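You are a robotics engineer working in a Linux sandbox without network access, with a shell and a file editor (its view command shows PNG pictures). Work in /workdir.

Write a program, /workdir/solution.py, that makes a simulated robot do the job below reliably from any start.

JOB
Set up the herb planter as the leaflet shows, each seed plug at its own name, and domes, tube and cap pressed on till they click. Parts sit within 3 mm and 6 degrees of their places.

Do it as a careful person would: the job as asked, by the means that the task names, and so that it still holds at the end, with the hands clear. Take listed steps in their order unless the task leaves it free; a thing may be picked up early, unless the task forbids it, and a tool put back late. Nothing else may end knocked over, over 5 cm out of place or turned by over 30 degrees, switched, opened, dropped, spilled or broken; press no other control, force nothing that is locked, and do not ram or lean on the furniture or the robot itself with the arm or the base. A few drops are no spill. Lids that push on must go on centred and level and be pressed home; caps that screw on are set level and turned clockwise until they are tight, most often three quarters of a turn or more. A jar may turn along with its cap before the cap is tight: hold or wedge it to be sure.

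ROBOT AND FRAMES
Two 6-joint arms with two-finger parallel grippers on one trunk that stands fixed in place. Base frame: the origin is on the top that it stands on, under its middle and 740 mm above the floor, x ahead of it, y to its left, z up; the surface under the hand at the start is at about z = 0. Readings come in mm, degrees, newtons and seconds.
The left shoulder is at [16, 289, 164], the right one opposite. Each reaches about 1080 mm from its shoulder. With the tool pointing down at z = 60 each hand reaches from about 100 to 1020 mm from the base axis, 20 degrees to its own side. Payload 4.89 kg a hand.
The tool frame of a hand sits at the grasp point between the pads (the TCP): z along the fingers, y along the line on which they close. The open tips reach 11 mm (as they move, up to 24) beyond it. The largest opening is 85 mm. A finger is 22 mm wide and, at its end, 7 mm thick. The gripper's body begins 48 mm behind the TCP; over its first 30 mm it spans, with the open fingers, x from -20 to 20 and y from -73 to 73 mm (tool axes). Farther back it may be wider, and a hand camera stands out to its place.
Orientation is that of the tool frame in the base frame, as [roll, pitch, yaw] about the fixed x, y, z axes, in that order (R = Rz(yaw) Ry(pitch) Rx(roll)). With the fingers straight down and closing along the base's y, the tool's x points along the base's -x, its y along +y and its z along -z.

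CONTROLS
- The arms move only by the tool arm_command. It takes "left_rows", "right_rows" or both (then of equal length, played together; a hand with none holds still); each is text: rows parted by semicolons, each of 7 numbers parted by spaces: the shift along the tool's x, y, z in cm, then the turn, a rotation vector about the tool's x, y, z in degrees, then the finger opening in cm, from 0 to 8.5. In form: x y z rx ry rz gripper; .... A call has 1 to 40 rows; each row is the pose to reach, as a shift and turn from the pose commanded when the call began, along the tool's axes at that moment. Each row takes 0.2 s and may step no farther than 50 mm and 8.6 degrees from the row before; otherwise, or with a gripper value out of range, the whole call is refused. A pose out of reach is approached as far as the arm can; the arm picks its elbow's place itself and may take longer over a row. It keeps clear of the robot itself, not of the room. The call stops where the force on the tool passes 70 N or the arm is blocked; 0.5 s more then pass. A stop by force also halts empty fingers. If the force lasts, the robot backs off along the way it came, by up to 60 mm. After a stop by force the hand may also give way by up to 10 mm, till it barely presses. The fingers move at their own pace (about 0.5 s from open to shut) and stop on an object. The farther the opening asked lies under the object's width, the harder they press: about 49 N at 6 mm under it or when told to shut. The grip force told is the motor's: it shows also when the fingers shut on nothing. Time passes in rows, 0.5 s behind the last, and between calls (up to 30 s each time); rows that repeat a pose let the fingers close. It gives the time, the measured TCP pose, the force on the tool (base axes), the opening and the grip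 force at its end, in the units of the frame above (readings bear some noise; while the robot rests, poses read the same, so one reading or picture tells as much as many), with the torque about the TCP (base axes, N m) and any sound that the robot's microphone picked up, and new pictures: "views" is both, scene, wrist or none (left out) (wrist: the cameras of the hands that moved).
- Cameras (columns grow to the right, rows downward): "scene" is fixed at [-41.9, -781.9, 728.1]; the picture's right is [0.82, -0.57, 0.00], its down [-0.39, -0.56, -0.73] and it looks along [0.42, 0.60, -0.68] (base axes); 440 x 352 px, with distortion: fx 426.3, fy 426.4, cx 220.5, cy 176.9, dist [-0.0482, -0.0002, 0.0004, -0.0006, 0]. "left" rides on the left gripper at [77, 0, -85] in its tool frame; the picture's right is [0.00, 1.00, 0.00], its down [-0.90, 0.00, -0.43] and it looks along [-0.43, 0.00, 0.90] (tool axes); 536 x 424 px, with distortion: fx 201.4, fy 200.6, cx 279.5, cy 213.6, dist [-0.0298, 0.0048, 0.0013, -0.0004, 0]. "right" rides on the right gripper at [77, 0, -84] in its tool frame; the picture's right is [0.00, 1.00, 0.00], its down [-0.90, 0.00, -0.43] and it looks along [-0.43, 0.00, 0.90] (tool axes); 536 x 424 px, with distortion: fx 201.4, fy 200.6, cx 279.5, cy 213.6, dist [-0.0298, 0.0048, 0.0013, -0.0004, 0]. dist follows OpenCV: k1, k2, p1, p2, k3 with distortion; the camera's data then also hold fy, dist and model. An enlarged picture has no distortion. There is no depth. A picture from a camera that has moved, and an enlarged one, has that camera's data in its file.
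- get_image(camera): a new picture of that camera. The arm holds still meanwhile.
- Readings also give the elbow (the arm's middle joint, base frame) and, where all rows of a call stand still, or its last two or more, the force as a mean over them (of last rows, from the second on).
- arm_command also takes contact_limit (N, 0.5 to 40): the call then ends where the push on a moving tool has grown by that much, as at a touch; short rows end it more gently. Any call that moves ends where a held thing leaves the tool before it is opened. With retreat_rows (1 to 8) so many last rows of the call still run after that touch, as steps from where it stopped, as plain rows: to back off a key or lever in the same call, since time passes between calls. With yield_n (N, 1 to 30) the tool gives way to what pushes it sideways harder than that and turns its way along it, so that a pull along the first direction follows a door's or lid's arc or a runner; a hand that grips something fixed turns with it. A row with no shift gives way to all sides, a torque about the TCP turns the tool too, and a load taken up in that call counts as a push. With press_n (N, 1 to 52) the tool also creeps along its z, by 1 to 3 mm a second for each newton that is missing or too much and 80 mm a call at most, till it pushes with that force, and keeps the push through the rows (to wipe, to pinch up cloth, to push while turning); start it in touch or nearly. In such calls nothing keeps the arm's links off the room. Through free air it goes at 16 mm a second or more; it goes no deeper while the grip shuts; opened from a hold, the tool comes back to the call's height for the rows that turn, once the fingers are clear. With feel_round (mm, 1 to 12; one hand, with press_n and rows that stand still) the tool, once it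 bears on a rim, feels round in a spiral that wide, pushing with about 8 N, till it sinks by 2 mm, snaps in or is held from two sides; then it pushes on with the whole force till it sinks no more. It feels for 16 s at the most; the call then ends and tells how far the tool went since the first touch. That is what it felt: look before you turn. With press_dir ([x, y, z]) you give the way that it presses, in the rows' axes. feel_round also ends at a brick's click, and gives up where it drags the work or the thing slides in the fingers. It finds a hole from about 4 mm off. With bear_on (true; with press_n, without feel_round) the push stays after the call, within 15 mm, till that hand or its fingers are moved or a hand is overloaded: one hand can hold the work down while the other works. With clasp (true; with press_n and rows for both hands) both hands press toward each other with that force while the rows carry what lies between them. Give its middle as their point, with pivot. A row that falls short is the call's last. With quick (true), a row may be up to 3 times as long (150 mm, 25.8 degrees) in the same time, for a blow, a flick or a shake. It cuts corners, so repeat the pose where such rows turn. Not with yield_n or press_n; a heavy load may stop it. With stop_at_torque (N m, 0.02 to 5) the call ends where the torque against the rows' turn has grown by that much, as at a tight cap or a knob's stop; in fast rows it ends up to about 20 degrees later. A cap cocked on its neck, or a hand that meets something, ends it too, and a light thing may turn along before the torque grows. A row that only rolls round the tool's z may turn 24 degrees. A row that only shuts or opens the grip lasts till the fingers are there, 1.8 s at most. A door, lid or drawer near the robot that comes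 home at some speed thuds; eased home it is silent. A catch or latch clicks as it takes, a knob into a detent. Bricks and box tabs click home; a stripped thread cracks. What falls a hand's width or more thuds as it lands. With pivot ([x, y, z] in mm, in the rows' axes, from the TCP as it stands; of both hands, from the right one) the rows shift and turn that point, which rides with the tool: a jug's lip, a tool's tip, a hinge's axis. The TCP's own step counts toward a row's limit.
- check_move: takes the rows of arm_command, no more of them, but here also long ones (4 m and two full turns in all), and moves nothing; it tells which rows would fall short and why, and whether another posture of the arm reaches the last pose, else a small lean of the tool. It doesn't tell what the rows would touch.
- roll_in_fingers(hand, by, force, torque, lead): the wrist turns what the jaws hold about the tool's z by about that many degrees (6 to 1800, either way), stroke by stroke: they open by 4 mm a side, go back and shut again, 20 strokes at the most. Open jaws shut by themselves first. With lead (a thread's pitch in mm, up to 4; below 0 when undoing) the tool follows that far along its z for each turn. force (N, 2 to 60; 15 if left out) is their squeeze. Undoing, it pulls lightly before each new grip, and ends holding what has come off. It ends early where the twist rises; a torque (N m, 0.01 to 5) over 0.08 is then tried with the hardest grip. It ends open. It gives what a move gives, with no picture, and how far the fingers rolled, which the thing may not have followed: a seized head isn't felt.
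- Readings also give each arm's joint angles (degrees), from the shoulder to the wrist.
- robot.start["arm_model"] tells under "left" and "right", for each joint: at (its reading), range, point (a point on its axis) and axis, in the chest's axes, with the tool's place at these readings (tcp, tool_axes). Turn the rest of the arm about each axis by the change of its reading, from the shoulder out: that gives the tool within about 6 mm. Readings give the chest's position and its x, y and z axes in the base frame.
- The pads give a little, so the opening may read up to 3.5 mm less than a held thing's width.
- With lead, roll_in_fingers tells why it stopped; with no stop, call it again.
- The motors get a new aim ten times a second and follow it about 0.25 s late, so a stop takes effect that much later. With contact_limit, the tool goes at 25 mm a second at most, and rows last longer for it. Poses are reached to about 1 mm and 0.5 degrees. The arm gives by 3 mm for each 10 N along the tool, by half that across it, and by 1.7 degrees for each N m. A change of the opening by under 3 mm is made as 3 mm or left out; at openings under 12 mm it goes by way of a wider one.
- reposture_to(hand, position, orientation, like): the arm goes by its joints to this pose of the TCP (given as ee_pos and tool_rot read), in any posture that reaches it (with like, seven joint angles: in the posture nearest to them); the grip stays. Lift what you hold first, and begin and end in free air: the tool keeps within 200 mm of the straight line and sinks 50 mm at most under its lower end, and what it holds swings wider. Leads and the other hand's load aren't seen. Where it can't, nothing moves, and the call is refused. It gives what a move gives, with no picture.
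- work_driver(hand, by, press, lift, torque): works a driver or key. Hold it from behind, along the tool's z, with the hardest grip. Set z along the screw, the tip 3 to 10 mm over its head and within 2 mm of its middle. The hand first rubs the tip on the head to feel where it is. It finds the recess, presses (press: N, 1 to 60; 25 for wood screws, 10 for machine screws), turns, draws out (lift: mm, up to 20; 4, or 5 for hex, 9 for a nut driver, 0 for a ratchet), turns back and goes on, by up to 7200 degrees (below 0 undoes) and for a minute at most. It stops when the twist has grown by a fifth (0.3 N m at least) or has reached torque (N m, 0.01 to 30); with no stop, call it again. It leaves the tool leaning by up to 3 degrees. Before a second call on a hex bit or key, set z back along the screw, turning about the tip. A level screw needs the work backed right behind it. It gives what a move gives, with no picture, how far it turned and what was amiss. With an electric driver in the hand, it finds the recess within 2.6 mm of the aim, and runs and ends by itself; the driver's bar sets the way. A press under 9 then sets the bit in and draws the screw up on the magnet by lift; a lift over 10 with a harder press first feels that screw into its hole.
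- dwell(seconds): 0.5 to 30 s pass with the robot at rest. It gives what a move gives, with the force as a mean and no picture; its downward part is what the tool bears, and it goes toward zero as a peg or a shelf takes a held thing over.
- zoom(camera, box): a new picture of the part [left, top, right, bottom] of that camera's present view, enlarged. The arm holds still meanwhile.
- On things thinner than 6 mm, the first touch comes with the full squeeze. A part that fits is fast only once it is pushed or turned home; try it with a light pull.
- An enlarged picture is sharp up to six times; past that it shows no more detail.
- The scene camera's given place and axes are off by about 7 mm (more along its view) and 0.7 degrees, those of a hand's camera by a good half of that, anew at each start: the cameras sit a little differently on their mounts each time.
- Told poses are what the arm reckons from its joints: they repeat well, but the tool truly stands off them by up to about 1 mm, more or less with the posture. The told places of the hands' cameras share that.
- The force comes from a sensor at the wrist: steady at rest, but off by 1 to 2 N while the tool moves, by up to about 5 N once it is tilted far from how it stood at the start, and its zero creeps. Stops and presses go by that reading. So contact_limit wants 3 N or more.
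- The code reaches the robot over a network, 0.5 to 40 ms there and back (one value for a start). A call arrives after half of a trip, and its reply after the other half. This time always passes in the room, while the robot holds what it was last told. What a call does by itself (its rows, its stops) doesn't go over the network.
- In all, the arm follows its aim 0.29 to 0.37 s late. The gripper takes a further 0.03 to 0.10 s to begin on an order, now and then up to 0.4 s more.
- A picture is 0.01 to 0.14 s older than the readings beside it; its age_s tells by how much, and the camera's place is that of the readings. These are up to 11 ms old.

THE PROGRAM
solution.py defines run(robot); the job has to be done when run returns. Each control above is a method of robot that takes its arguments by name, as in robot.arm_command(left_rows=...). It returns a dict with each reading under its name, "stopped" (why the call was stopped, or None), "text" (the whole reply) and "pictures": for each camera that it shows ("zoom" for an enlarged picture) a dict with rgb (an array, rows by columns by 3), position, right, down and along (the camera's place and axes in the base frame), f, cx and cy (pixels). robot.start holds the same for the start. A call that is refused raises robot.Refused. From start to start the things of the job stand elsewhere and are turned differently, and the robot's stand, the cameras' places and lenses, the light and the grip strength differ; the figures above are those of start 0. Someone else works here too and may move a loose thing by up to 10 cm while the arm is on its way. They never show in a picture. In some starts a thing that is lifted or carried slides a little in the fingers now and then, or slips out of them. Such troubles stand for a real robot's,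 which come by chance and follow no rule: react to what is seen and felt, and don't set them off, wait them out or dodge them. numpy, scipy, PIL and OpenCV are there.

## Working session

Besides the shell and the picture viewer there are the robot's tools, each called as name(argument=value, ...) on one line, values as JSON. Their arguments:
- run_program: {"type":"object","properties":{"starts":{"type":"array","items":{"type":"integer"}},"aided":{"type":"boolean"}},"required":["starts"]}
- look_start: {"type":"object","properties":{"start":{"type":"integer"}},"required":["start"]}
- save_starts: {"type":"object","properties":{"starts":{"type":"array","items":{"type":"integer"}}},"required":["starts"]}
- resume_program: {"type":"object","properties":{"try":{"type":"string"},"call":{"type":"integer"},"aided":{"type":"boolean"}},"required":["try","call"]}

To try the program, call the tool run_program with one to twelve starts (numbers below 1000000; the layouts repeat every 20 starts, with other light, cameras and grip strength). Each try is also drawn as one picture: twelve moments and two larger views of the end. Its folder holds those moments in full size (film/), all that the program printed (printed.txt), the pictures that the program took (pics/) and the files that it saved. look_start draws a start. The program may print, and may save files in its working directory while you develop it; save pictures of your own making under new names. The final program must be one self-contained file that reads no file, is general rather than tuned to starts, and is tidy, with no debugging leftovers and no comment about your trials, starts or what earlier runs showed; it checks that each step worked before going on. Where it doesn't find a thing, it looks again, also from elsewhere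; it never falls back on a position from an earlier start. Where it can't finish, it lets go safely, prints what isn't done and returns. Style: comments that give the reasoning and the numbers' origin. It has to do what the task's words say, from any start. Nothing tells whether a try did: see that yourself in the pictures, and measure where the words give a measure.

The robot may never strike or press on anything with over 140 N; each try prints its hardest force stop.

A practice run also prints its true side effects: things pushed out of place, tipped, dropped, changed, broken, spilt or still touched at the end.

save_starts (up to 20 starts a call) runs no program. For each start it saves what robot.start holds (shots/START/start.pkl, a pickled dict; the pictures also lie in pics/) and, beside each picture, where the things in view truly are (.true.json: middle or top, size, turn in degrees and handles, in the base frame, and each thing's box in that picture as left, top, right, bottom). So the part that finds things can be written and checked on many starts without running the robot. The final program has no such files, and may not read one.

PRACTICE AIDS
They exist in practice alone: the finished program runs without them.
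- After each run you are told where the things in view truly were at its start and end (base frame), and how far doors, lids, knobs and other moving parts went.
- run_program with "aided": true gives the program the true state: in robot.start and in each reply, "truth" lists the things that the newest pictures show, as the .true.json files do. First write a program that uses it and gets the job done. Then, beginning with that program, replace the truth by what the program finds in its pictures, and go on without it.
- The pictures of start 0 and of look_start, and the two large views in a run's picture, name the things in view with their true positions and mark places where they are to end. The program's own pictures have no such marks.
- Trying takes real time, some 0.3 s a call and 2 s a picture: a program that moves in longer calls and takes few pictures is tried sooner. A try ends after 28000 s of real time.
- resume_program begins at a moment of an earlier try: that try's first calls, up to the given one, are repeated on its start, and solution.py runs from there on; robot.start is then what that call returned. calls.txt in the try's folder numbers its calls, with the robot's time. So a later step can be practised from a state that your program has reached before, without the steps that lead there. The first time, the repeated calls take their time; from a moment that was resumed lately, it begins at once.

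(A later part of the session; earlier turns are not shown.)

```bash
cd /workdir && cat src/30_detect.py src/40_hand.py
```

```text
# ------------------------------------------------------------------------ finding things

# Hue, saturation and value of each material, wide enough for the cameras' casts and for shade.
PAINTS = {
    "red": ((-15, 13), (0.45, 1), (0.25, 1)), "clay": ((5, 24), (0.6, 1), (0.08, 1)),
    "wood": ((22, 37), (0.22, 0.92), (0.03, 1)), "yellow": ((39, 56), (0.5, 1), (0.22, 1)),
    "green": ((76, 135), (0.36, 1), (0.1, 1)), "pine": ((78, 175), (0.19, 1), (0.03, 0.52)),
    "blue": ((196, 232), (0.15, 1), (0.08, 1)), "purple": ((245, 325), (0.2, 1), (0.08, 1)),
    "white": ((-30, 330), (0, 0.3), (0.22, 1)), "glass": ((-30, 330), (0, 0.27), (0.22, 1)),
    "dark": ((-30, 330), (0, 1), (0, 0.22)), "sage": ((36, 185), (0.05, 0.55), (0.08, 1)),
    "paper": ((-30, 330), (0, 0.34), (0.1, 1)),
}
# The colour by which each round part is first noticed.
KEYS = {FLOAT: "red", CUP: "clay", DOME: "glass", TUBE: "glass", CAP: "blue",
        **{shape: colour for colour, shape in PLUGS.items()}}


def disc(radius):
    return cv2.getStructuringElement(cv2.MORPH_ELLIPSE, (2 * int(radius) + 1,) * 2)


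def painted(view, colour):
    """Mask of the pixels that may show this material."""
    if colour not in view.masks:
        hsv = cv2.cvtColor(view.smooth / 255, cv2.COLOR_RGB2HSV)
        hsv[..., 0] = wrap(hsv[..., 0], 150)
        mask = cv2.inRange(hsv, *np.array(PAINTS[colour], float).T.copy()) // 255
        lettering = disc(4 if colour in PLUGS else 0)
        view.masks[colour] = cv2.morphologyEx(mask, cv2.MORPH_CLOSE, lettering)
    return view.masks[colour]


def paleness(view):
    """Clear plastic has no colour, but whatever lies behind it looks lighter and bluer."""
    return np.log(view.smooth[..., 2] + 25) - 0.6 * np.log(view.smooth[..., 0] + 25)


def noticed(view, colour):
    """Mask of the patches of a key colour."""
    mask = painted(view, colour)
    if colour == "glass":
        pale = np.clip(80 * paleness(view), 0, 255).astype(np.uint8)
        around = cv2.medianBlur(pale, min(int(60 * view.f / view.eye[2]), 120) * 2 + 1)
        mask = mask & (pale > around + 4.0)
    return cv2.morphologyEx(mask, cv2.MORPH_OPEN, disc(2))


def facing_skin(view, shape, p, hiders):
    """The points of a shape's faces that a camera sees, and their colours."""
    points = apply(p, shape.skin[:, 0])
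    toward = (shape.skin[:, 1] @ p[:3, :3].T * unit(view.eye - points)).sum(1)
    shown = np.flatnonzero((toward > 0.3) & (shape.colours != "shade"))
    shown = shown[unhidden(view.eye, points[shown], [(shape, p), *hiders])]
    return points[shown], shape.colours[shown]


def colour_match(view, shape, p, hiders=()):
    """The share of a shape's visible faces that show their colour; each material counts."""
    points, colours = facing_skin(view, shape, p, hiders)
    seen = view.sees(points)
    column, row = view.project(points[seen]).round().astype(int).T
    shares, weights = [], []
    for colour in np.unique(colours[seen]):
        own = colours[seen] == colour
        shares.append(painted(view, colour)[row[own], column[own]].mean())
        weights.append(np.sqrt(own.sum()))
    return float(np.average(shares, weights=weights)) if shares else 0.0


def stands_out(view, shape, p):
    """The share of the way round a part's key colour where that colour ends."""
    pixels = view.project(apply(p, shape.skin[shape.colours == KEYS[shape], 0]))
    ways = spokes(24)[:, :2]
    brim = pixels[(pixels @ ways.T).argmax(0)]
    per_mm = view.f / apply(inverse(view.camera) @ p, shape.middle)[2]
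    inner, outer = 0.75 * brim + 0.25 * brim.mean(0), brim + ways * (3 * per_mm + 2)
    if KEYS[shape] == "glass":
        within, without = sample(paleness(view), np.stack([inner, outer]))
        return float(np.mean(within > without + 0.02))
    return 1 - float(sample(painted(view, KEYS[shape]), outer[None]).mean())


def likeness(view, shape, p, match, hiders=()):
    """How sure it is (0 to 1) that a fitted outline belongs to this very shape."""
    whole = min(1.0, view.sees(apply(p, shape.skin[::3, 0]), hiders).mean() / 0.7)
    return match * whole * colour_match(view, shape, p, hiders) * (stands_out(view, shape, p) if shape in KEYS else 1)


def edge_field(view):
    """Each pixel's edge as a vector at twice its normal's angle, so that opposite normals agree
    and crossing ones cancel; its length saturates at 1."""
    if "edges" not in view.masks:
        dx, dy = (cv2.Sobel(view.shades, cv2.CV_32F, *order, scale=1 / 8) for order in ((1, 0), (0, 1)))
        xx, yy, xy = (dx * dx).sum(2), (dy * dy).sum(2), (dx * dy).sum(2)
        field = np.dstack([xx - yy, 2 * xy]) / (xx + yy + (2 * view.grain + 0.008) ** 2)[..., None]
        view.masks["edges"] = cv2.GaussianBlur(field, (0, 0), 1.0)
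    return view.masks["edges"]


def slide(view, shape, p, shifts):
    """How well outline and colours agree with the picture for the pose under each shift."""
    def cells(points):
        at = apply(inverse(view.camera), points).astype(np.float32) + moves[:, None]
        column, row = (np.clip(at[..., k] / at[..., 2] * view.f + (view.centre[k] + 0.5), 0,
                               view.rgb.shape[1 - k] - 1).astype(np.int32) for k in (0, 1))
        return row * view.rgb.shape[1] + column

    moves = (shifts @ view.camera[:3, :3]).astype(np.float32)
    points, tangents = shape.outline(apply(inverse(p), view.eye))
    some = slice(None, None, len(points) // 130 + 1)
    points, tangents = apply(p, points[some]), tangents[some] @ p[:3, :3].T
    shown = unhidden(view.eye, points, [(shape, p)])
    tx, ty = unit(view.project(points + 0.1 * tangents) - view.project(points))[shown].T
    field = edge_field(view).reshape(-1, 2)[cells(points[shown])]
    edges = (field[..., 0] @ (ty * ty - tx * tx) - field[..., 1] @ (2 * tx * ty)) / max(len(tx), 1)
    points, colours = facing_skin(view, shape, p, [])
    shares, weights = [], []
    for colour in np.unique(colours):
        own = points[colours == colour]
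        shares.append(painted(view, colour).ravel()[cells(own[::len(own) // 25 + 1])].mean(1))
        weights.append(np.sqrt(len(own)))
    return edges * (np.average(shares, 0, weights) if shares else 0)


def zones(view, shape, allowed):
    """Groups of pixels at which a shape's middle is worth trying."""
    if shape in KEYS:
        near = cv2.dilate(noticed(view, KEYS[shape]), disc(0.5 * shape.height * view.f / view.eye[2]))
        groups = cv2.connectedComponents(near)[1]
    else:
        groups = np.ones(view.rgb.shape[:2], int)
    stride = 3 if shape in KEYS else 4
    for label in range(1, groups.max() + 1):
        pixels = np.argwhere(groups[::stride, ::stride] == label)[:, ::-1] * stride
        pixels = pixels[allowed(view.on_plane(pixels, shape.middle[2]))]
        tiles = (pixels - pixels.min(0, initial=10 ** 4)) // 180 @ [1, 10]  # the aspect changes little within one
        for tile in np.unique(tiles):
            yield pixels[tiles == tile]


def resting(shape, rotation, floor):
    """Height of the middle of a shape that lies so on a floor."""
    return floor - ((np.vstack([shape.edges[:, 0], np.zeros(3)]) - shape.middle) @ rotation[2]).min()


def attitudes(shape, tilts):
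    """Rotations to try: each tilt from upright, in each yaw that makes a difference."""
    return [turn(UP * yaw) @ turn(Y * tilt) for tilt in tilts
            for yaw in (shape.YAWS if tilt % 180 or shape not in KEYS else [0])]


def freedom(shape, p, shift, lift):
    """Spread of a fit. A round part that stands on an end stands plumb."""
    if shape in KEYS:
        return [shift, shift, lift] + [0 if abs(p[2, 2]) > 0.995 else 7] * 3
    return [shift, shift, lift] + ([4, 4, 2] if shape is DECK else [0, 0, 2])


def find(view, shape, allowed, tilts=(0,), floors=(0,), hiders=()):
    """Places where the picture seems to show a shape: (score, pose), the best first.

    allowed(points) tells where to seek; it may rest in any of the tilts on any of the floors."""
    found = []
    for pixels in zones(view, shape, allowed):
        tries = []
        for rotation, floor in itertools.product(attitudes(shape, tilts), floors):
            middles = view.on_plane(pixels, resting(shape, rotation, floor))
            p = pose(middles.mean(0) - rotation @ shape.middle, rotation)
            scores = slide(view, shape, p, middles - middles.mean(0))
            for _ in range(3):  # parts of a kind may stand together
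                best = scores.argmax()
                tries.append((scores[best], pixels[best], shifted(p, middles[best] - middles.mean(0))))
                scores[np.linalg.norm(middles - middles[best], axis=1) < 1.5 * shape.radius] = 0
        tries.sort(key=lambda t: -t[0])
        size = shape.radius * view.f / view.eye[2]
        for k, (score, pixel, p) in enumerate(tries):
            rivals = [t for t in tries[:k] if np.linalg.norm(t[1] - pixel) < size]
            alike = sum(abs(t[2][2, 2] - p[2, 2]) < 0.05 for t in rivals)
            if score < 0.15:
                break
            if alike < 2 and (not rivals or score > 0.7 * rivals[0][0]):
                p, match = fit_pose([view], shape, p, freedom(shape, p, 3, 4), 8, hiders)
                found.append((likeness(view, shape, p, match, hiders), p))
    return sorted(found, key=lambda f: -f[0])


def way_up(views, shape, guess, hiders):
    """A fallen round part's pose from close views. From afar a dome or a cap looks much the same
    either way up, so the fit is begun from all round, and the best starts are carried on."""
    middle = apply(guess, shape.middle)
    axes = [UP, -UP, *spokes(10), *unit(spokes(7) + UP), *unit(spokes(7) - UP)]
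    poses = [guess] + [pose(middle - axis * shape.middle[2], swing(UP, axis)) for axis in axes]
    for shift, tilt, kept in ((3, 15, 8), (2, 8, 3), (1, 3, 1)):
        fits = [fit_pose(views, shape, p, [shift] * 3 + [tilt] * 3, 3 * shift, hiders) for p in poses]
        fits.sort(key=lambda f: -f[1] * colour_match(views[-1], shape, f[0], hiders))
        poses = [p for p, _ in fits[:kept]]
    return poses[0]


# ------------------------------------------------------------------------------ the hands

DOWN = np.diag([-1.0, 1.0, -1.0])
HIGH = 340.0        # a TCP this high passes over everything: the leaflet is 265 mm tall
OWN_COLUMN = 290.0  # nearer to its first axis than this, a wrist would meet the arm's own base


class Setback(Exception):
    """A step didn't go as planned; it is begun again from a new look."""


def facing(yaw, lean=0.0):
    """Fingers down, the camera toward the robot at yaw 0; a positive lean raises the camera."""
    return turn(UP * yaw) @ turn(Y * lean) @ DOWN


class Hand:
    def __init__(self, robot, name):
        self.robot, self.name = robot, name
        self.side = 1 if name == "left" else -1
        self.base = np.array(robot.start["arm_model"][name]["point"][0]) * [1, 1, 0]
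        self.clicked = False
        self.read(robot.start)
        self.aim, self.opening = self.tool, 85.0  # rows count from what was last commanded
        self.lens = robot.start["pictures"][name]
        self.correction = np.eye(4)  # from the camera's told pose to its true one
        self.mount = inverse(self.tool) @ View(self.lens, self.tool, self.width, self.correction).camera

    def read(self, reply):
        rotation = Rotation.from_euler("xyz", reply[self.name + "_tool_rot"], degrees=True)
        self.tool = pose(reply[self.name + "_ee_pos"], rotation.as_matrix())
        self.width, self.squeeze = reply[self.name + "_width"], reply[self.name + "_grip_force"]
        self.stopped = reply["stopped"] or ""
        self.clicked |= any(sound in str(reply.get("heard")) for sound in ("snap", "click"))

    def coordinates(self, p):
        """Position, tilt and yaw. The yaw is counted from the arm's own heading, where the last
        joint is near mid-range, so that a path between two yaws never crosses its stop."""
        tilt = swing(-UP, p[:3, 2])
        yaw = wrap(heading(tilt.T @ -p[:3, 0]), heading(p[:3, 3] - self.base) + 15 * self.side)
        return np.concatenate([p[:3, 3], turn_of(tilt), [yaw]])

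    def path(self, start, goal, pace):
        """Poses a row apart on the straight way, bent outward round the arm's own base."""
        a, b = self.coordinates(start), self.coordinates(goal)
        least = min(apart(a, self.base), apart(b, self.base), OWN_COLUMN)
        turning = np.linalg.norm(b[3:6] - a[3:6]) + abs(b[6] - a[6])
        count = int(max(np.linalg.norm(b[:3] - a[:3]) / pace, turning / 8.3)) + 1
        poses = []
        for c in np.linspace(a, b, count + 1)[1:]:
            outward = unit((c[:3] - self.base) * [1, 1, 0]) * max(0.0, least - apart(c, self.base))
            poses.append(pose(c[:3] + outward, turn(c[3:6]) @ facing(c[6])))
        return poses

    def rows(self, poses):
        rows, last = [], np.zeros(3)
        for step in inverse(self.aim) @ poses:
            vector = turn_of(step[:3, :3])  # carried on past half a turn, where it would wrap
            last = min(vector, vector - 360 * unit(vector), key=lambda v: np.linalg.norm(v - last))
            rows.append(" ".join(f"{n:.3f}" for n in (*step[:3, 3] / 10, *last, self.opening / 10)))
        return {self.name + "_rows": "; ".join(rows)}

    def reaches(self, *goals):
        """Whether the arm can go through these poses, from where it is."""
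        poses = []
        for start, goal in zip((self.aim, *goals), goals):
            poses += self.path(start, goal, 35)[::-6][::-1]
        return "fall short" not in self.robot.check_move(**self.rows(poses))["text"]

    def send(self, poses, **options):
        self.read(self.robot.arm_command(**self.rows(poses), **options))
        self.aim = poses[-1]
        off = np.concatenate([self.tool[:3, 3] - self.aim[:3, 3], turn_of(self.tool[:3, :3] @ self.aim[:3, :3].T)])
        # The commanded pose is never told. Friction scatters the measured one by half a
        # millimetre about it, so that is trusted in full only where the two have parted.
        parted = self.stopped or np.linalg.norm(off[:3]) > 1.2 or np.linalg.norm(off[3:]) > 0.5
        self.aim = nudged(self.aim, off * (1.0 if parted else 0.25))
        return np.linalg.norm(off[:3]) < 6 and np.linalg.norm(off[3:]) < 3

    def move(self, goal, opening=None, pace=35.0):
        """A move through free air; pace is in mm a row."""
        self.opening = self.opening if opening is None else min(opening, 85.0)
        poses = self.path(self.aim, goal, pace) + [goal]
        while poses:
            count = sum(1 for _ in itertools.takewhile(  # a rotation vector wraps at half a turn
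                lambda p: np.linalg.norm(turn_of(self.aim[:3, :3].T @ p[:3, :3])) < 160, poses[:40]))
            arrived, poses = self.send(poses[:count]), poses[count:]
            if self.stopped or not (arrived or poses or self.send(self.path(self.aim, goal, 10)[:4])):
                raise Setback(f"the {self.name} hand stopped short: {self.stopped[:90] or 'out of reach'}")

    def touch(self, goal, pace=5.0, force=4.0):
        """A slow move that ends at the first touch; tells whether it touched."""
        self.send(self.path(self.aim, goal, pace)[:40], contact_limit=force)
        return bool(self.stopped)

    def press(self, force, rows=4, **options):
        """Pushes straight down, however the tool leans."""
        self.send([self.aim] * rows, press_n=force, press_dir=(-self.aim[2, :3]).tolist(), **options)

    def grip(self, opening):
        self.opening = min(opening, 85.0)
        self.send([self.aim])

    def grasps(self):
        """Empty fingers reach the opening asked for and go slack."""
        return self.squeeze > 3 and self.width > self.opening + 1

    def rise(self, z):
        if z > self.aim[2, 3] + 2:
            self.move(shifted(self.aim, UP * (z - self.aim[2, 3])), pace=25)

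    def park(self):
        self.rise(HIGH - 60)
        self.move(pose((400, 620 * self.side, HIGH), facing(0)), 85)

    def look(self, point, half_width):
        """An enlarged picture that spans half_width mm to each side of a point."""
        x, y, depth = apply(inverse(self.tool @ self.mount), point)
        size = np.array(self.lens["rgb"].shape[1::-1])
        flat = np.array([x, y]) / max(depth, 30.0)
        centre = flat * (1 + self.lens["dist"][0] * min(flat @ flat, 2)) * self.lens["f"]
        half = size * np.clip(half_width / max(depth, 30.0) * self.lens["f"] / size[0], 1 / 12, 1 / 2)
        centre = np.clip(centre + [self.lens["cx"], self.lens["cy"]], half, size - half)
        box = [int(round(n)) for n in (*(centre - half), *(centre + half))]
        picture = self.robot.zoom(camera=self.name, box=box)["pictures"]["zoom"]
        return View(picture, self.tool, self.width, self.correction)
```

```bash
cd /workdir && cat src/50_scene.py
```

```text
# ------------------------------------------------------------------- the kit and the table

Hold = namedtuple("Hold", "width height")  # between the jaws, and of the pads over the part's foot


class Step:
    """One part, its seat in the trough's frame and the way it is handled.

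    It is put in by its top; the waist is for picking it up when it has fallen. slack: how far
    above its seat it may stand and still be within the seat's lead-in; squeeze: how far under
    its width the jaws are told to close."""

    def __init__(self, name, shape, x, z, bearer, top, waist, slack, squeeze=10, clicks=False):
        self.name, self.shape, self.seat, self.bearer = name, shape, pose((x, 0, z)), bearer
        self.top, self.waist, self.slack, self.squeeze, self.clicks = top, waist, slack, squeeze, clicks
        self.done, self.setbacks = False, 0
        self.origin = None  # where it was last picked up

    def hold(self, grip):
        """The hold that goes with a tool's pose in the part's frame (or the other way round)."""
        return self.top if grip[2, 2] < -0.5 else self.waist


def leaflet_steps():
    # Rigid parts get the full grip; the plugs are soft and the domes thin, so they get less.
    cork = Step("float", FLOAT, WELL, 16, None, Hold(12, 81), Hold(30, 11), 5)
    deck = Step("deck", DECK, 0, 70, None, Hold(56, 8.5), None, 3)
    cups = [Step(f"cup {n}", CUP, x, 40.5, deck, Hold(47, 50), Hold(39, 26), 5) for n, x in enumerate(CUP_HOLES, 1)]
    plugs = [Step(f"{colour} plug", shape, 0, 62.5, None, Hold(27, 45), Hold(27, 20), 7, squeeze=3)
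             for colour, shape in PLUGS.items()]
    domes = [Step(f"dome {n}", DOME, cup.seat[0, 3], 96, cup, Hold(47, 12), Hold(47, 10), 2.3, squeeze=7, clicks=True)
             for n, cup in enumerate(cups, 1)]
    tube = Step("tube", TUBE, WELL, 72, deck, Hold(24, 34), Hold(32, 13), 4, clicks=True)
    cap = Step("cap", CAP, WELL, 119, tube, Hold(31, 10), Hold(31, 7), 4, clicks=True)
    return [cork, deck, *cups, *plugs, *domes, tube, cap]


Sighting = namedtuple("Sighting", "score shape pose view")

# TCP x, y and yaw for overviews: first the middle and the two sides, which together cover the
# table before the robot, then others that see farther out and behind things.
STATIONS = [(360, -90, 0), (360, -410, 0), (360, 220, 0), (470, -250, 0), (470, 80, 0), (280, -150, 90),
            (280, 30, -90), (480, 350, 0), (420, -600, 0)]


def middle_of(shape, p):
    return apply(p, shape.middle)


class Table:
    """What is known of the things on the table, and which hand is over it."""

    def __init__(self, robot, steps):
        self.left, self.right = Hand(robot, "left"), Hand(robot, "right")
        self.hand, self.steps = self.left, steps
        self.trough = self.leaflet = None
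        self.trays, self.loose = [], []
        self.blocked = []   # tool poses on the way to which something unseen was touched
        self.mistaken = []  # sightings that a close look didn't bear out

    def use(self, hand):
        """One hand works at a time; the other waits beside its own shoulder."""
        if hand is not self.hand:
            self.hand.park()
            self.hand = hand

    def use_hand_for(self, point):
        if apart(point, self.hand.base) > 640:
            self.use(min((self.left, self.right), key=lambda hand: apart(point, hand.base)))

    def overview(self, x, y, yaw=0):
        self.hand.rise(200)
        self.hand.move(pose((x, y, HIGH + 20), facing(yaw)))
        return self.hand.look(apply(self.hand.tool, (0, 0, HIGH)), 350)

    def planter(self):
        return Assembly([(TROUGH, np.eye(4))] + [(step.shape, step.seat) for step in self.steps if step.done])

    def in_reach(self, points):
        """Which points lie on the table before the robot, and not in the leaflet's drawings."""
        allowed = (points[:, 0] > 70) & (points[:, 0] < 720) & (np.abs(points[:, 1] + 80) < 640)
        if self.leaflet is not None:
            local = apply(inverse(self.leaflet), points)
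            allowed &= (local[:, 0] < LEAFLET.LEAN * local[:, 2]) | (np.abs(local[:, 1]) > 215)
        return allowed

    def floor(self, point):
        on_tray = any(np.all(np.abs(apply(inverse(tray), point)[:2]) < (160, 135)) for tray in self.trays)
        return 4.0 if on_tray else 0.0

    def obstacles(self):
        solids = pieces([(self.planter(), self.trough)]) + [(TRAY, tray) for tray in self.trays]
        solids += [(s.shape, s.pose) for s in self.loose]
        solids += [(LEAFLET, self.leaflet)] * (self.leaflet is not None)
        return [apply(p, shape.surface()) for shape, p in solids]

    def prepare(self):
        """Calibrates both cameras on the trough and finds what will stay where it is."""
        self.right.rise(HIGH)
        for hand, station in ((self.right, STATIONS[1]), (self.left, STATIONS[2])):
            self.use(hand)
            self.calibrate()
            view = self.overview(*station)
            for score, tray in find(view, TRAY, self.in_reach)[:1]:
                self.trays += [shifted(tray, -UP * tray[2, 3])] * (score > 0.25)
            self.note_parts(view)
        view = self.overview(*STATIONS[0])
        self.note_parts(view)

    def calibrate(self):
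        """Seen with the hand turned three ways, an error of the camera's place moves the trough
        round in a circle; two heights and views from the side bring out its tilt and roll."""
        hand = self.hand
        for _ in range(4):
            self.find_planter()
            top, views = apply(self.trough, 70 * UP), []
            for yaw, z, aside in ((0, 330, 130), (-115, 330, 0), (-115, 200, 0), (0, 200, 0), (115, 200, 0),
                                  (0, 330, -130)):
                rotation = facing(heading(top - hand.base) + yaw)
                hand.move(pose((top - 50 * rotation[:, 0] + aside * Y) * [1, 1, 0] + z * UP, rotation))
                views.append(hand.look(top, 175))
            correction, trough, worst = calibrate(views, TROUGH, self.trough)
            if worst < 1.5:
                hand.correction = correction
                for view in views:
                    view.camera = view.camera @ correction
                self.trough = well_first(views, trough)
                return
        raise Setback(f"the {hand.name} camera's views of the trough don't agree")

    def find_planter(self):
        """A fallen part may hide some of it, so a faint likeness counts if a second view agrees."""
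        planter = self.planter() if any(step.done for step in self.steps) else TROUGH
        earlier = []
        for station in (s for s in STATIONS if abs(s[1] + 90) < 200):
            view = self.overview(*station)
            if self.leaflet is None:
                found = find(view, LEAFLET, lambda points: points[:, 0] > 400)
                self.leaflet = found[0][1] if found and found[0][0] > 0.3 else None
            for score, p in find(view, planter, self.in_reach)[:1]:
                p = fit_pose([view], planter, shifted(p, -UP * p[2, 3]), [3, 3, 0, 0, 0, 1], 6)[0]
                if score > 0.3 or any(apart(p[:3, 3], place) < 8 for place in earlier):
                    self.trough = well_first([view], p) if planter is TROUGH else p
                    return
                earlier += [p[:3, 3]] * (score > 0.12)
        raise Setback("the trough isn't to be seen")

    def follow_planter(self, view, least=0.2):
        """Measures the planter anew; tells whether it is still near where it was."""
        planter = self.planter()
        p, match = fit_pose([view], planter, self.trough, [2, 2, 0, 0, 0, 0.7], 7, view.held)
        if match * colour_match(view, planter, p, view.held) < least:
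            return False
        self.trough = p
        return True

    def note_parts(self, view, sought=None, fallen=False):
        """Brings the list of loose parts up to date. If the sought shape has fallen, it may lie
        anyhow, and on the planter too."""
        hiders = [(self.planter(), self.trough)]
        wanted = [step.shape for step in self.steps if not step.done]
        for shape in dict.fromkeys(wanted):
            if shape is DECK and sought is not DECK and any(s.shape is DECK for s in self.loose):
                continue  # slow to seek, and too flat to be in the way
            self.loose = [s for s in self.loose if s.shape is not shape
                          or not view.sees(apply(s.pose, shape.skin[::9, 0]), hiders).all()]
            if fallen and shape is sought:
                tilts, floors = ((0, -16, 16, 180), (10, 70)) if shape is DECK else ((0, 40, 88, 180), (2, 45, 85))
            else:  # only tall parts topple when they are pushed; the deck lies on battens
                tilts = (0, 88) if shape.height > 2 * shape.radius else (0,)
                floors = (12,) if shape is DECK else (2,)
            fitted = [middle_of(s.shape, self.trough @ s.seat) for s in self.steps
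                      if s.done and KEYS.get(s.shape) == KEYS.get(shape)]
            for score, p in find(view, shape, self.in_reach, tilts, floors, hiders):
                pixel = view.project(middle_of(shape, p))
                if any(apart(view.on_plane(pixel, middle[2]), middle) < 22 for middle in fitted):
                    continue  # that one is already part of the planter
                doubts = sum(s.shape is shape and apart(s.pose[:3, 3], p[:3, 3]) < 12 for s in self.mistaken)
                self.loose.append(Sighting(score * 0.6 ** doubts * (1 if p[2, 2] > 0.95 else 0.85), shape, p, view))
        kept = []
        for new in sorted(self.loose, key=lambda s: -s.score):
            same = [middle_of(s.shape, s.pose) for s in kept if s.shape is new.shape]
            if (new.score > 0.15 and len(same) < wanted.count(new.shape)
                    and all(apart(middle, middle_of(new.shape, new.pose)) > 38 for middle in same)):
                kept.append(new)
        self.loose = kept

    def may_have_fallen(self, shape):
        return any(step.setbacks for step in self.steps if step.shape is shape)

    def seek(self, step):
        """A fresh sighting of a loose part for this step."""
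        known = [middle_of(s.shape, s.pose) for s in self.loose if s.shape is step.shape]
        if step.origin is not None:
            known.insert(0, self.hand.tool[:3, 3])
        over_known = [(np.clip(x + 30, 360, 480), y, 0) for x, y, _ in known[:2]]
        for stations, anyhow in ((over_known + STATIONS[:3], self.may_have_fallen(step.shape)), (STATIONS[::-1], True)):
            faint = []
            for station in stations:
                self.use_hand_for(station)
                view = self.overview(*station)
                if view.sees(apply(self.trough, TROUGH.skin[:, 0])).all() and not self.follow_planter(view):
                    self.find_planter()
                self.note_parts(view, step.shape, anyhow)
                faint += [s for s in self.loose if s.shape is step.shape and s.view is view][:1]
                if faint and faint[-1].score > 0.25:
                    break
            if faint:
                return max(faint, key=lambda s: s.score)
        raise Setback("it isn't to be seen")

    def forget(self, sighting):
        middle = middle_of(sighting.shape, sighting.pose)
        self.loose = [s for s in self.loose
                      if s.shape is not sighting.shape or apart(middle_of(s.shape, s.pose), middle) > 20]


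def well_first(views, trough):
    """The trough's pose, turned so that its x points to the end where the well's ring shows."""
    def ring_match(p):
        return fit_pose(views, WELL_RING, p @ pose((WELL, 0, 16)), [1, 1, 0, 0, 0, 0], 3, [(TROUGH, p)])[1]
    return max((trough, trough @ pose(rotation=turn(180 * UP))), key=ring_match)
```

```bash
cd /workdir && cat src/60_job.py
```

```text
# ------------------------------------------------------------------------- choosing grips

WRIST = 266.0  # from the TCP back to where the wrist's axes cross


def lowest(p, points):
    return apply(p, points)[:, 2].min()


def unspun(part):
    """A round part's pose, turned about its own axis so that its y lies level."""
    axis = part[:3, 2]
    return pose(part[:3, 3], turn(UP * heading(axis)) @ turn(Y * angle(axis, UP)))


def grip_on(step, spin, lean):
    """The tool's pose in a part's frame, with the pads across its axis and 7 mm of their length
    past the hold. Leaning pads go a little higher, so that their corners reach no lower."""
    rotation = facing(spin, lean)
    hold = step.hold(rotation)
    height = hold.height + 6 * abs(rotation[2, 0]) * (hold is step.top)
    return pose(height * UP - rotation[:, 2] * (tip_length(hold.width) - 7), rotation)


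def lean_needed(hand, point):
    """How far the tool must lean outward over a point for the wrist to clear the arm's base."""
    return np.degrees(np.arcsin(np.clip((OWN_COLUMN - 12 - apart(point, hand.base)) / WRIST, 0, 1)))


def awkwardness(hand, tool, opening, obstacles):
    """The cost of a tool pose: twist, tilt and nearness to each obstacle."""
    gripper, c = Gripper(opening), hand.coordinates(tool)
    wrist = apart(apply(tool, -WRIST * UP), hand.base)
    twist = c[6] - heading(c[:3] - hand.base) / 2
    cost = (twist / 100) ** 2 + (np.linalg.norm(c[3:6]) / 25) ** 2 + max(0, OWN_COLUMN - wrist, wrist - 820) ** 2 / 60
    if lowest(tool, gripper.corners()[16:]) < 8:  # anything but the fingers near the table
        return np.inf
    for points in obstacles:
        local = apply(inverse(tool), points)
        gaps = gripper.distances(local[np.all(np.abs(local[:, :2]) < 115, axis=1)])
        cost += 12 * max(0, 1 - gaps.min(initial=99) / 8) ** 2 + 15 * np.sqrt(np.sum(gaps == 0))
    return cost


def first_in_reach(hand, choices):
    """The cheapest of (cost, tool, ...) to which the arm can come down from above."""
    for choice in sorted(choices, key=lambda c: c[0])[:30]:
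        tool = choice[1]
        if choice[0] < np.inf and hand.reaches(shifted(tool, UP * (230 - tool[2, 3])), shifted(tool, -5 * UP)):
            return choice[1:]
    raise Setback(f"the {hand.name} hand can't reach it")


# ------------------------------------------------------------------------------- the job

class Job:
    def __init__(self, robot):
        self.steps = leaflet_steps()
        self.table = Table(robot, self.steps)
        self.step = None  # the step in hand
        self.held = None  # its part's pose in the tool frame, while the fingers hold it

    @property
    def hand(self):
        return self.table.hand

    def work(self):
        self.table.prepare()
        while not all(step.done for step in self.steps):
            step = self.step = next(step for step in self.steps if not step.done)
            try:
                if self.holding() and step.setbacks % 3 == 0:  # perhaps it isn't held as it seems
                    self.put_back()
                if not self.holding():
                    self.pick()
                if step.hold(self.held) is step.waist:
                    self.hand_over()
                seat = self.place()
                if step.clicks:
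                    self.press_home(seat)  # the click at the right depth is its proof
                else:
                    self.inspect(seat)
                step.done = True
            except Setback as setback:
                step.setbacks += 1
                print(f"{step.name}: {setback}")
                if step.setbacks >= 10:
                    return
                self.hand.rise(self.travel_height(self.hand.aim))

    def holding(self):
        if not self.hand.grasps():
            self.held = None
        return self.held is not None

    def check_hold(self):
        if not self.holding():
            raise Setback("it slipped out of the fingers")

    def travel_height(self, tool):
        """The TCP's height at which hand and part, so turned, pass 15 mm over everything."""
        points = Gripper(self.hand.opening).corners()
        if self.held is not None:
            points = np.concatenate([points, apply(self.held, self.step.shape.surface())])
        tops = [apply(s.pose, s.shape.skin[:, 0])[:, 2].max() for s in self.table.loose]
        return max(self.table.planter().height, FLOAT.height + 4, *tops) + 15 + tool[2, 3] - lowest(tool, points)

    def travel(self, goal, opening=None):
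        """Up and across, to the goal or to travelling height above it."""
        hand, leaflet = self.hand, self.table.leaflet
        height = max(self.travel_height(p) for p in [hand.aim, *hand.path(hand.aim, goal, 1000)])
        hand.rise(height)
        if self.held is not None and leaflet is not None:  # a long part needs room to turn
            excess = hand.aim[0, 3] + self.step.shape.radius - 20 - leaflet[0, 3]
            if excess > 0:
                hand.move(shifted(hand.aim, -excess * X))
        hand.move(shifted(goal, UP * max(0.0, height - goal[2, 3])), opening)

    # picking up

    def grip_pose(self, part, grip):
        """The tool's pose for a grip, raised if the fingertips would scrape the floor."""
        tool = part @ grip
        tips = lowest(tool, Gripper(self.step.hold(grip).width).corners()[:8])
        return shifted(tool, UP * max(0.0, self.table.floor(tool[:3, 3]) + 1 - tips))

    def choose_grip(self, part):
        """The grip and the opening to approach with. A part that lies on its side can be stood up
        if it is taken aslant; a grip by the waist costs more, as the other hand has to take over."""
        step, hand, table = self.step, self.hand, self.table
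        seat, obstacles = table.trough @ step.seat, table.obstacles()
        if step.shape is DECK:
            grips = [pose(x * X) @ grip_on(step, spin, 0) for spin in (0, 180) for x in (0, -12, 12, -24, 24)]
            grips = [(abs(grip[0, 3]) / 10 + awkwardness(hand, seat @ grip, 70, []), grip) for grip in grips]
        else:
            leans = [lean for lean in (0, 12, 22, 33, 45, -20) if max(lean, 0) >= lean_needed(hand, seat[:3, 3])]
            grips = [(min(abs(lean) / 20, 4), grip_on(step, spin, lean))
                     for spin in range(0, 360, 15) for lean in leans + [-75, -90, -105, -120, -135, -150]]
        choices = []
        for cost, grip in grips:
            tool, width = self.grip_pose(part, grip), step.hold(grip).width
            if angle(tool[:3, 2], -UP) < 52 and abs(tool[2, 1]) < 0.6:
                changes = [inverse(tool) @ failed for failed in table.blocked]
                cost += 20 * tool[2, 1] ** 2 + 25 * sum(
                    np.linalg.norm(c[:3, 3]) < 10 and min(abs(c[1, 1]), c[2, 2]) > 0.93 for c in changes)
                choices += [(cost + extra + awkwardness(hand, tool, width + room, obstacles), tool, grip, width + room)
                            for room, extra in ((18, 0), (8, 2))]
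        return first_in_reach(hand, choices)[1:]

    def measure(self, sighting, part, views, lift):
        """The loose part's pose from one more, closer view together with the earlier ones;
        lift is how far its height may be off."""
        shape, hiders = sighting.shape, [(self.table.planter(), self.table.trough)]
        views.append(self.hand.look(middle_of(shape, part), 1.2 * shape.reach + 20))
        seen, _ = fit_pose(views, shape, part, freedom(shape, part, 2, lift), 8 + lift, hiders)
        seen, match = fit_pose(views[-1:], shape, seen, [0.4, 0.4, 0, 0, 0, 0], 1.5, hiders)
        if likeness(views[-1], shape, seen, match, hiders) < 0.18 * 0.9 ** self.step.setbacks:
            self.table.mistaken.append(sighting)
            raise Setback("it isn't where it was seen")
        return seen if shape is DECK else pose(seen[:3, 3], swing(part[:3, 2], seen[:3, 2]) @ part[:3, :3])

    def size_up(self, sighting, views):
        """How a fallen round part lies, from two slanting views between the open fingers."""
        hand, hiders = self.hand, [(self.table.planter(), self.table.trough)]
        middle, obstacles = middle_of(sighting.shape, sighting.pose), self.table.obstacles()
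        for _ in range(2):
            choices = []
            for rotation in map(facing, range(0, 360, 20)):
                tool = pose(middle + (180 - middle[2]) * (UP + 0.8 * rotation[:, 0]), rotation)
                hidden = ~unhidden((tool @ hand.mount)[:3, 3], middle + 20 * spokes(8), hiders)
                cost = 20 * hidden.mean() + 10 * any(angle(v.tool[:3, 0], tool[:3, 0]) < 70 for v in views[1:])
                choices.append((cost + awkwardness(hand, tool, 85, obstacles), tool))
            self.travel(first_in_reach(hand, choices)[0], 85)
            views.append(hand.look(middle, 1.2 * sighting.shape.reach + 40))
        return way_up(views, sighting.shape, sighting.pose, hiders)

    def locate(self, sighting, views):
        """The sighted part's pose, well enough to bring the fingers near."""
        shape, part, table = sighting.shape, sighting.pose, self.table
        middle, gap = middle_of(shape, part), part[2, 3] - table.floor(part[:3, 3])
        if shape is DECK:
            self.travel(pose(middle * [1, 1, 0] + max(190, middle[2] + 130) * UP, self.overhead(middle)))
            return self.measure(sighting, part, views, 6)
        if part[2, 2] < 0.995 or gap > 15 or table.may_have_fallen(shape):
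            return unspun(self.size_up(sighting, views))
        # One view tells little about its height, but it stands on the floor.
        return unspun(shifted(part, views[0].on_plane(views[0].project(middle), middle[2] - gap) - middle))

    def pick(self):
        step, table = self.step, self.table
        if self.hand.opening < 85:
            self.hand.grip(85)
        sighting = table.seek(step)
        table.forget(sighting)
        table.use_hand_for(sighting.pose[:3, 3])
        hand, views = self.hand, [sighting.view]
        part = self.locate(sighting, views)
        grip, opening = self.choose_grip(part)
        tool, top = self.grip_pose(part, grip), apply(part, step.shape.surface())[:, 2].max()
        above = shifted(tool, UP * (top + 15 - lowest(tool, Gripper(opening).corners())))
        self.travel(above, opening)
        hand.move(above, pace=20)
        part = self.measure(sighting, part, views, 1)
        tool = self.grip_pose(part, grip)
        hand.move(shifted(tool, UP * (hand.aim[2, 3] - tool[2, 3] - 8)))
        if hand.touch(tool) and hand.tool[2, 3] > tool[2, 3] + 2:
            table.blocked.append(tool)
            raise Setback("the fingers met something on the way down")
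        self.held = self.close_on(hand, part)
        step.origin = part

    def close_on(self, hand, part):
        """Shuts a hand on the part; gives the part's pose in its tool frame."""
        held = inverse(hand.tool) @ part
        hold, opening = self.step.hold(held), hand.opening
        hand.grip(hold.width - self.step.squeeze)
        if not (hand.grasps() and -6 < hand.width - hold.width < 3):
            hand.grip(opening)
            raise Setback("the fingers didn't close on it")
        return shifted(held, -Y * apply(held, hold.height * UP)[1])  # the jaws centre it

    def meeting(self, taker):
        """Where the holding hand offers the part, and the other hand's grip on its top. The jaws
        cross, and the tools form a V high over the table, where neither wrist is stretched."""
        giver, own = self.hand, inverse(self.held)
        lean = lean_needed(taker, (self.table.trough @ self.step.seat)[:3, 3])
        ways = list(itertools.product((0, -30, 30), (380, 440), (0, 180)))
        for yaw, x, spin in np.roll(ways, -self.step.setbacks, axis=0):
            grip = grip_on(self.step, heading(own[:3, 1]) + spin, lean)
            across, up = unit(grip[:3, 2] - own[:3, 2]) * giver.side, -unit(grip[:3, 2] + own[:3, 2])
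            part = pose((x, 0, HIGH - 60), turn(yaw * UP) @ [np.cross(across, up), across, up])
            if giver.reaches(part @ own) and taker.reaches(part @ grip @ pose(-80 * UP), part @ grip):
                return part @ own, grip
        raise Setback("the hands can't meet")

    def hand_over(self):
        table, giver = self.table, self.hand
        idle = taker = table.left if giver is table.right else table.right
        giver.rise(HIGH - 60)
        offer, grip = self.meeting(taker)
        giver.move(offer)
        self.check_hold()
        self.measure_held()
        try:
            part = giver.tool @ self.held
            taker.move(part @ grip @ pose(-80 * UP), self.step.top.width + 12)
            taker.touch(part @ grip)
            self.held = self.close_on(taker, part)
            table.hand, idle = taker, giver
            giver.grip(giver.width + 12)
        finally:
            idle.move(idle.aim @ pose(-80 * UP), pace=15)
            idle.park()

    def overhead(self, point, yaw=0.0):
        """Tool axes as near to plumb as the arm allows over a point."""
        lean = lean_needed(self.hand, point)
        return facing(heading(point - self.hand.base) - 20 * self.hand.side, lean + 4) if lean else facing(yaw)

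    def release(self):
        self.hand.grip(self.step.hold(self.held).width + 11)
        self.held = None

    def put_back(self):
        """Sets the held part down where it came from, which is known to be free and firm."""
        step, hand, spot = self.step, self.hand, self.step.origin
        if step.shape is not DECK and step.hold(self.held) is step.top:  # upright, however it lay
            spot = pose((*middle_of(step.shape, spot)[:2], lowest(spot, step.shape.surface())))
        tool = self.choose_approach(spot)
        self.travel(tool)
        hand.move(shifted(tool, 25 * UP), pace=15)
        hand.touch(shifted(tool, -8 * UP))
        self.release()
        hand.rise(self.travel_height(hand.aim))

    # putting in

    def choose_approach(self, seat):
        """The tool's pose that brings the held part to a seat with most room to let go."""
        obstacles = self.table.obstacles()
        tools = [seat @ pose(rotation=turn(spin * UP)) @ inverse(self.held)
                 for spin in ([0] if self.step.shape is DECK else range(0, 360, 10))]
        return first_in_reach(self.hand, [(awkwardness(self.hand, tool, self.hand.width + 12, obstacles), tool)
                                          for tool in tools])[0]

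    def measure_held(self):
        """Looks how the part lies in the fingers. Between them it can only slide and pivot, and
        a dome is visibly squashed."""
        hand, shape, held = self.hand, self.step.shape, self.held
        view = hand.look(middle_of(shape, hand.tool @ held), 1.3 * shape.reach + 12)
        squash, fits = (1 - hand.width / self.step.top.width) / 2 if shape is DOME else 0, []

        def model(x):
            return [(view, shape, hand.tool @ np.diag([1, 1 - squash * (1 + x[6]), 1, 1]) @ nudged(held, x, shape.middle))]

        for size, doubt in ((0.4, 0.0), (3, 0.04), (8, 0.1)):  # a slide has to explain the picture better
            turning = 0.7 if shape is DECK else 0.2
            x, match = fit(model, [size, 0.4, size, turning, size, turning, squash > 0], 2.5 * size + 1.5)
            fits.append((match - doubt, nudged(held, x, shape.middle)))
        match, measured = max(fits, key=lambda f: f[0])
        if match > 0.15:
            self.held = measured

    def sight_seat(self, tool):
        """Measures the seat from beside its approach, where the held part doesn't hide it."""
        step, hand, table = self.step, self.hand, self.table
        lean = np.degrees(np.arcsin(tool[2, 0]))
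        if step.shape is DECK:
            aside = tool[:3, 1] * -np.sign(tool[:3, 1] @ (X - 0.5 * hand.side * Y))
            self.travel(shifted(tool, 105 * aside + 100 * UP))
        else:
            rotation = facing(heading(-tool[:3, 0]), lean if lean < 36 else 0)
            self.travel(pose(tool[:3, 3] - 50 * unit(tool[:3, 0] * [1, 1, 0]), rotation))
        self.check_hold()
        top = step.bearer.seat[2, 3] + step.bearer.shape.height if step.bearer else TROUGH.height
        view = hand.look(apply(table.trough, (step.seat[0, 3], 0, top)), 190 if step.shape is DECK else 85)
        view.held = [(step.shape, hand.tool @ self.held)]
        if not table.follow_planter(view, 0.25 * 0.9 ** step.setbacks):
            table.find_planter()
            raise Setback("the planter has been moved")
        if step.shape is DECK and not self.sits(self.steps[0], view):
            self.put_back()
            self.steps[0].done = False
            raise Setback("the float has left its well")
        if step.bearer is None:
            return table.trough @ step.seat
        # Each part has a little play, so the one that bears the new part is measured by itself.
        bearer, _ = fit_pose([view], step.bearer.shape, table.trough @ step.bearer.seat, [0.5, 0.5, 0, 0, 0, 0], 2,
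                             self.others(step.bearer) + view.held)
        return bearer @ inverse(step.bearer.seat) @ step.seat

    def others(self, step):
        trough = self.table.trough
        return [(TROUGH, trough)] + [(s.shape, trough @ s.seat) for s in self.steps if s.done and s is not step]

    def place(self):
        """Lowers the held part into its seat and lets go; gives the seat as it was measured."""
        step, hand = self.step, self.hand
        tool = self.choose_approach(self.table.trough @ step.seat)
        seat = self.sight_seat(tool)
        self.travel(tool)
        self.measure_held()
        part = tool @ self.held
        rotation = seat[:3, :3] if step.shape is DECK else swing(part[:3, 2], UP) @ part[:3, :3]
        tool = pose(seat[:3, 3], rotation) @ inverse(self.held)
        self.travel(tool)
        hand.clicked = False
        hand.move(shifted(tool, UP * min(hand.aim[2, 3] - tool[2, 3], 50)), pace=10)
        if not hand.touch(shifted(tool, -7 * UP)) and self.holding():
            raise Setback("its seat wasn't there")

        def proud():
            self.check_hold()
            return 0 if hand.clicked else (hand.tool @ self.held)[2, 3] - seat[2, 3]

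        if step.clicks or (step.shape is DECK and proud() > step.slack):
            hand.press(8)  # enough to slide down a lead-in, too little to slide through the fingers
            if proud() > step.slack:
                hand.press(10, rows=3, feel_round=3)
            hand.press(2, rows=3)
        if proud() > step.slack + 1.5 + 0.5 * step.setbacks:
            raise Setback("it caught on the rim of its seat")
        self.release()
        hand.rise(seat[2, 3] + step.shape.height + 45)
        return seat

    def press_home(self, seat):
        """The pads would slide on the part under this force, so the shut fingertips push on its top."""
        step, hand = self.step, self.hand
        top = apply(seat, step.shape.height * UP)
        rotation = self.overhead(top, hand.coordinates(hand.aim)[6])
        tip = np.array([-10.0 * (rotation[2, 0] > 0.01), 0, tip_length(0)])  # a leaning tip bears with its edge
        tool = pose(top - rotation @ tip, rotation)
        hand.move(shifted(tool, 20 * UP), 0)
        hand.touch(shifted(tool, -4 * UP), pace=4)
        if not -2.5 < apply(hand.tool, tip)[2] - top[2] < 2.3 + 0.5 * step.setbacks:
            raise Setback("it didn't stay on its seat")
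        for force in (12, 20, 30, 40, 51):  # such fits take 5 to 45 N
            hand.press(force, rows=4 if force < 50 else 10)
            if hand.clicked:
                break
        hand.press(2, rows=3)
        proud = apply(hand.tool, tip)[2] - top[2]
        hand.rise(tool[2, 3] + 25)
        if not hand.clicked and proud > 0.6:  # before the click it stands about 1.3 mm proud
            raise Setback("it didn't click")

    def sits(self, step, view):
        """Whether the picture shows the step's part in its seat."""
        seat, hiders = self.table.trough @ step.seat, self.others(step) + view.held
        part, match = fit_pose([view], step.shape, seat, [1.5, 1.5, 0, 0, 0, 0], 4, hiders)
        return match * colour_match(view, step.shape, part, hiders) > 0.2 and apart(part[:3, 3], seat[:3, 3]) < 3

    def inspect(self, seat):
        """Looks at the part just put in."""
        step, hand, table = self.step, self.hand, self.table
        rotation = self.overhead(seat[:3, 3], hand.coordinates(hand.aim)[6])
        height = 230 if step.shape is DECK else 165
        self.travel(pose(seat[:3, 3] * [1, 1, 0] + height * UP - 30 * rotation[:, 0], rotation), 85)
        view = hand.look(apply(seat, step.shape.height * UP), 170 if step.shape is DECK else 85)
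        if not self.sits(step, view):
            raise Setback("it doesn't sit in its place")
        if step.shape is DECK:
            self.read_names(view, seat)

    def read_names(self, view, deck):
        """Gives each plug the cup whose name on the deck is printed on that plug's colour."""
        def agreement(cups):
            return sum(sample(painted(view, KEYS[plug.shape]),
                              view.project(apply(deck, DECK.label(cup.seat[0, 3])))[None]).mean()
                       for plug, cup in zip(plugs, cups))

        plugs = [step for step in self.steps if step.shape in PLUGS.values()]
        order = max(itertools.permutations(step for step in self.steps if step.shape is CUP), key=agreement)
        for plug, cup in zip(plugs, order):
            plug.bearer, plug.seat[0, 3] = cup, cup.seat[0, 3]

    def finish(self):
        """Lets go of whatever is held, on the table, and takes the hand away."""
        for action in (lambda: self.holding() and self.put_back(), self.hand.park):
            try:
                action()
            except Setback as setback:
                print(setback)


def run(robot):
    job = Job(robot)
    try:
        job.work()
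    except (Setback, robot.Refused) as trouble:
        print(trouble)
    job.finish()
    missing = [step.name for step in job.steps if not step.done]
    print("Not done: " + ", ".join(missing) if missing else "The planter is set up.")
```

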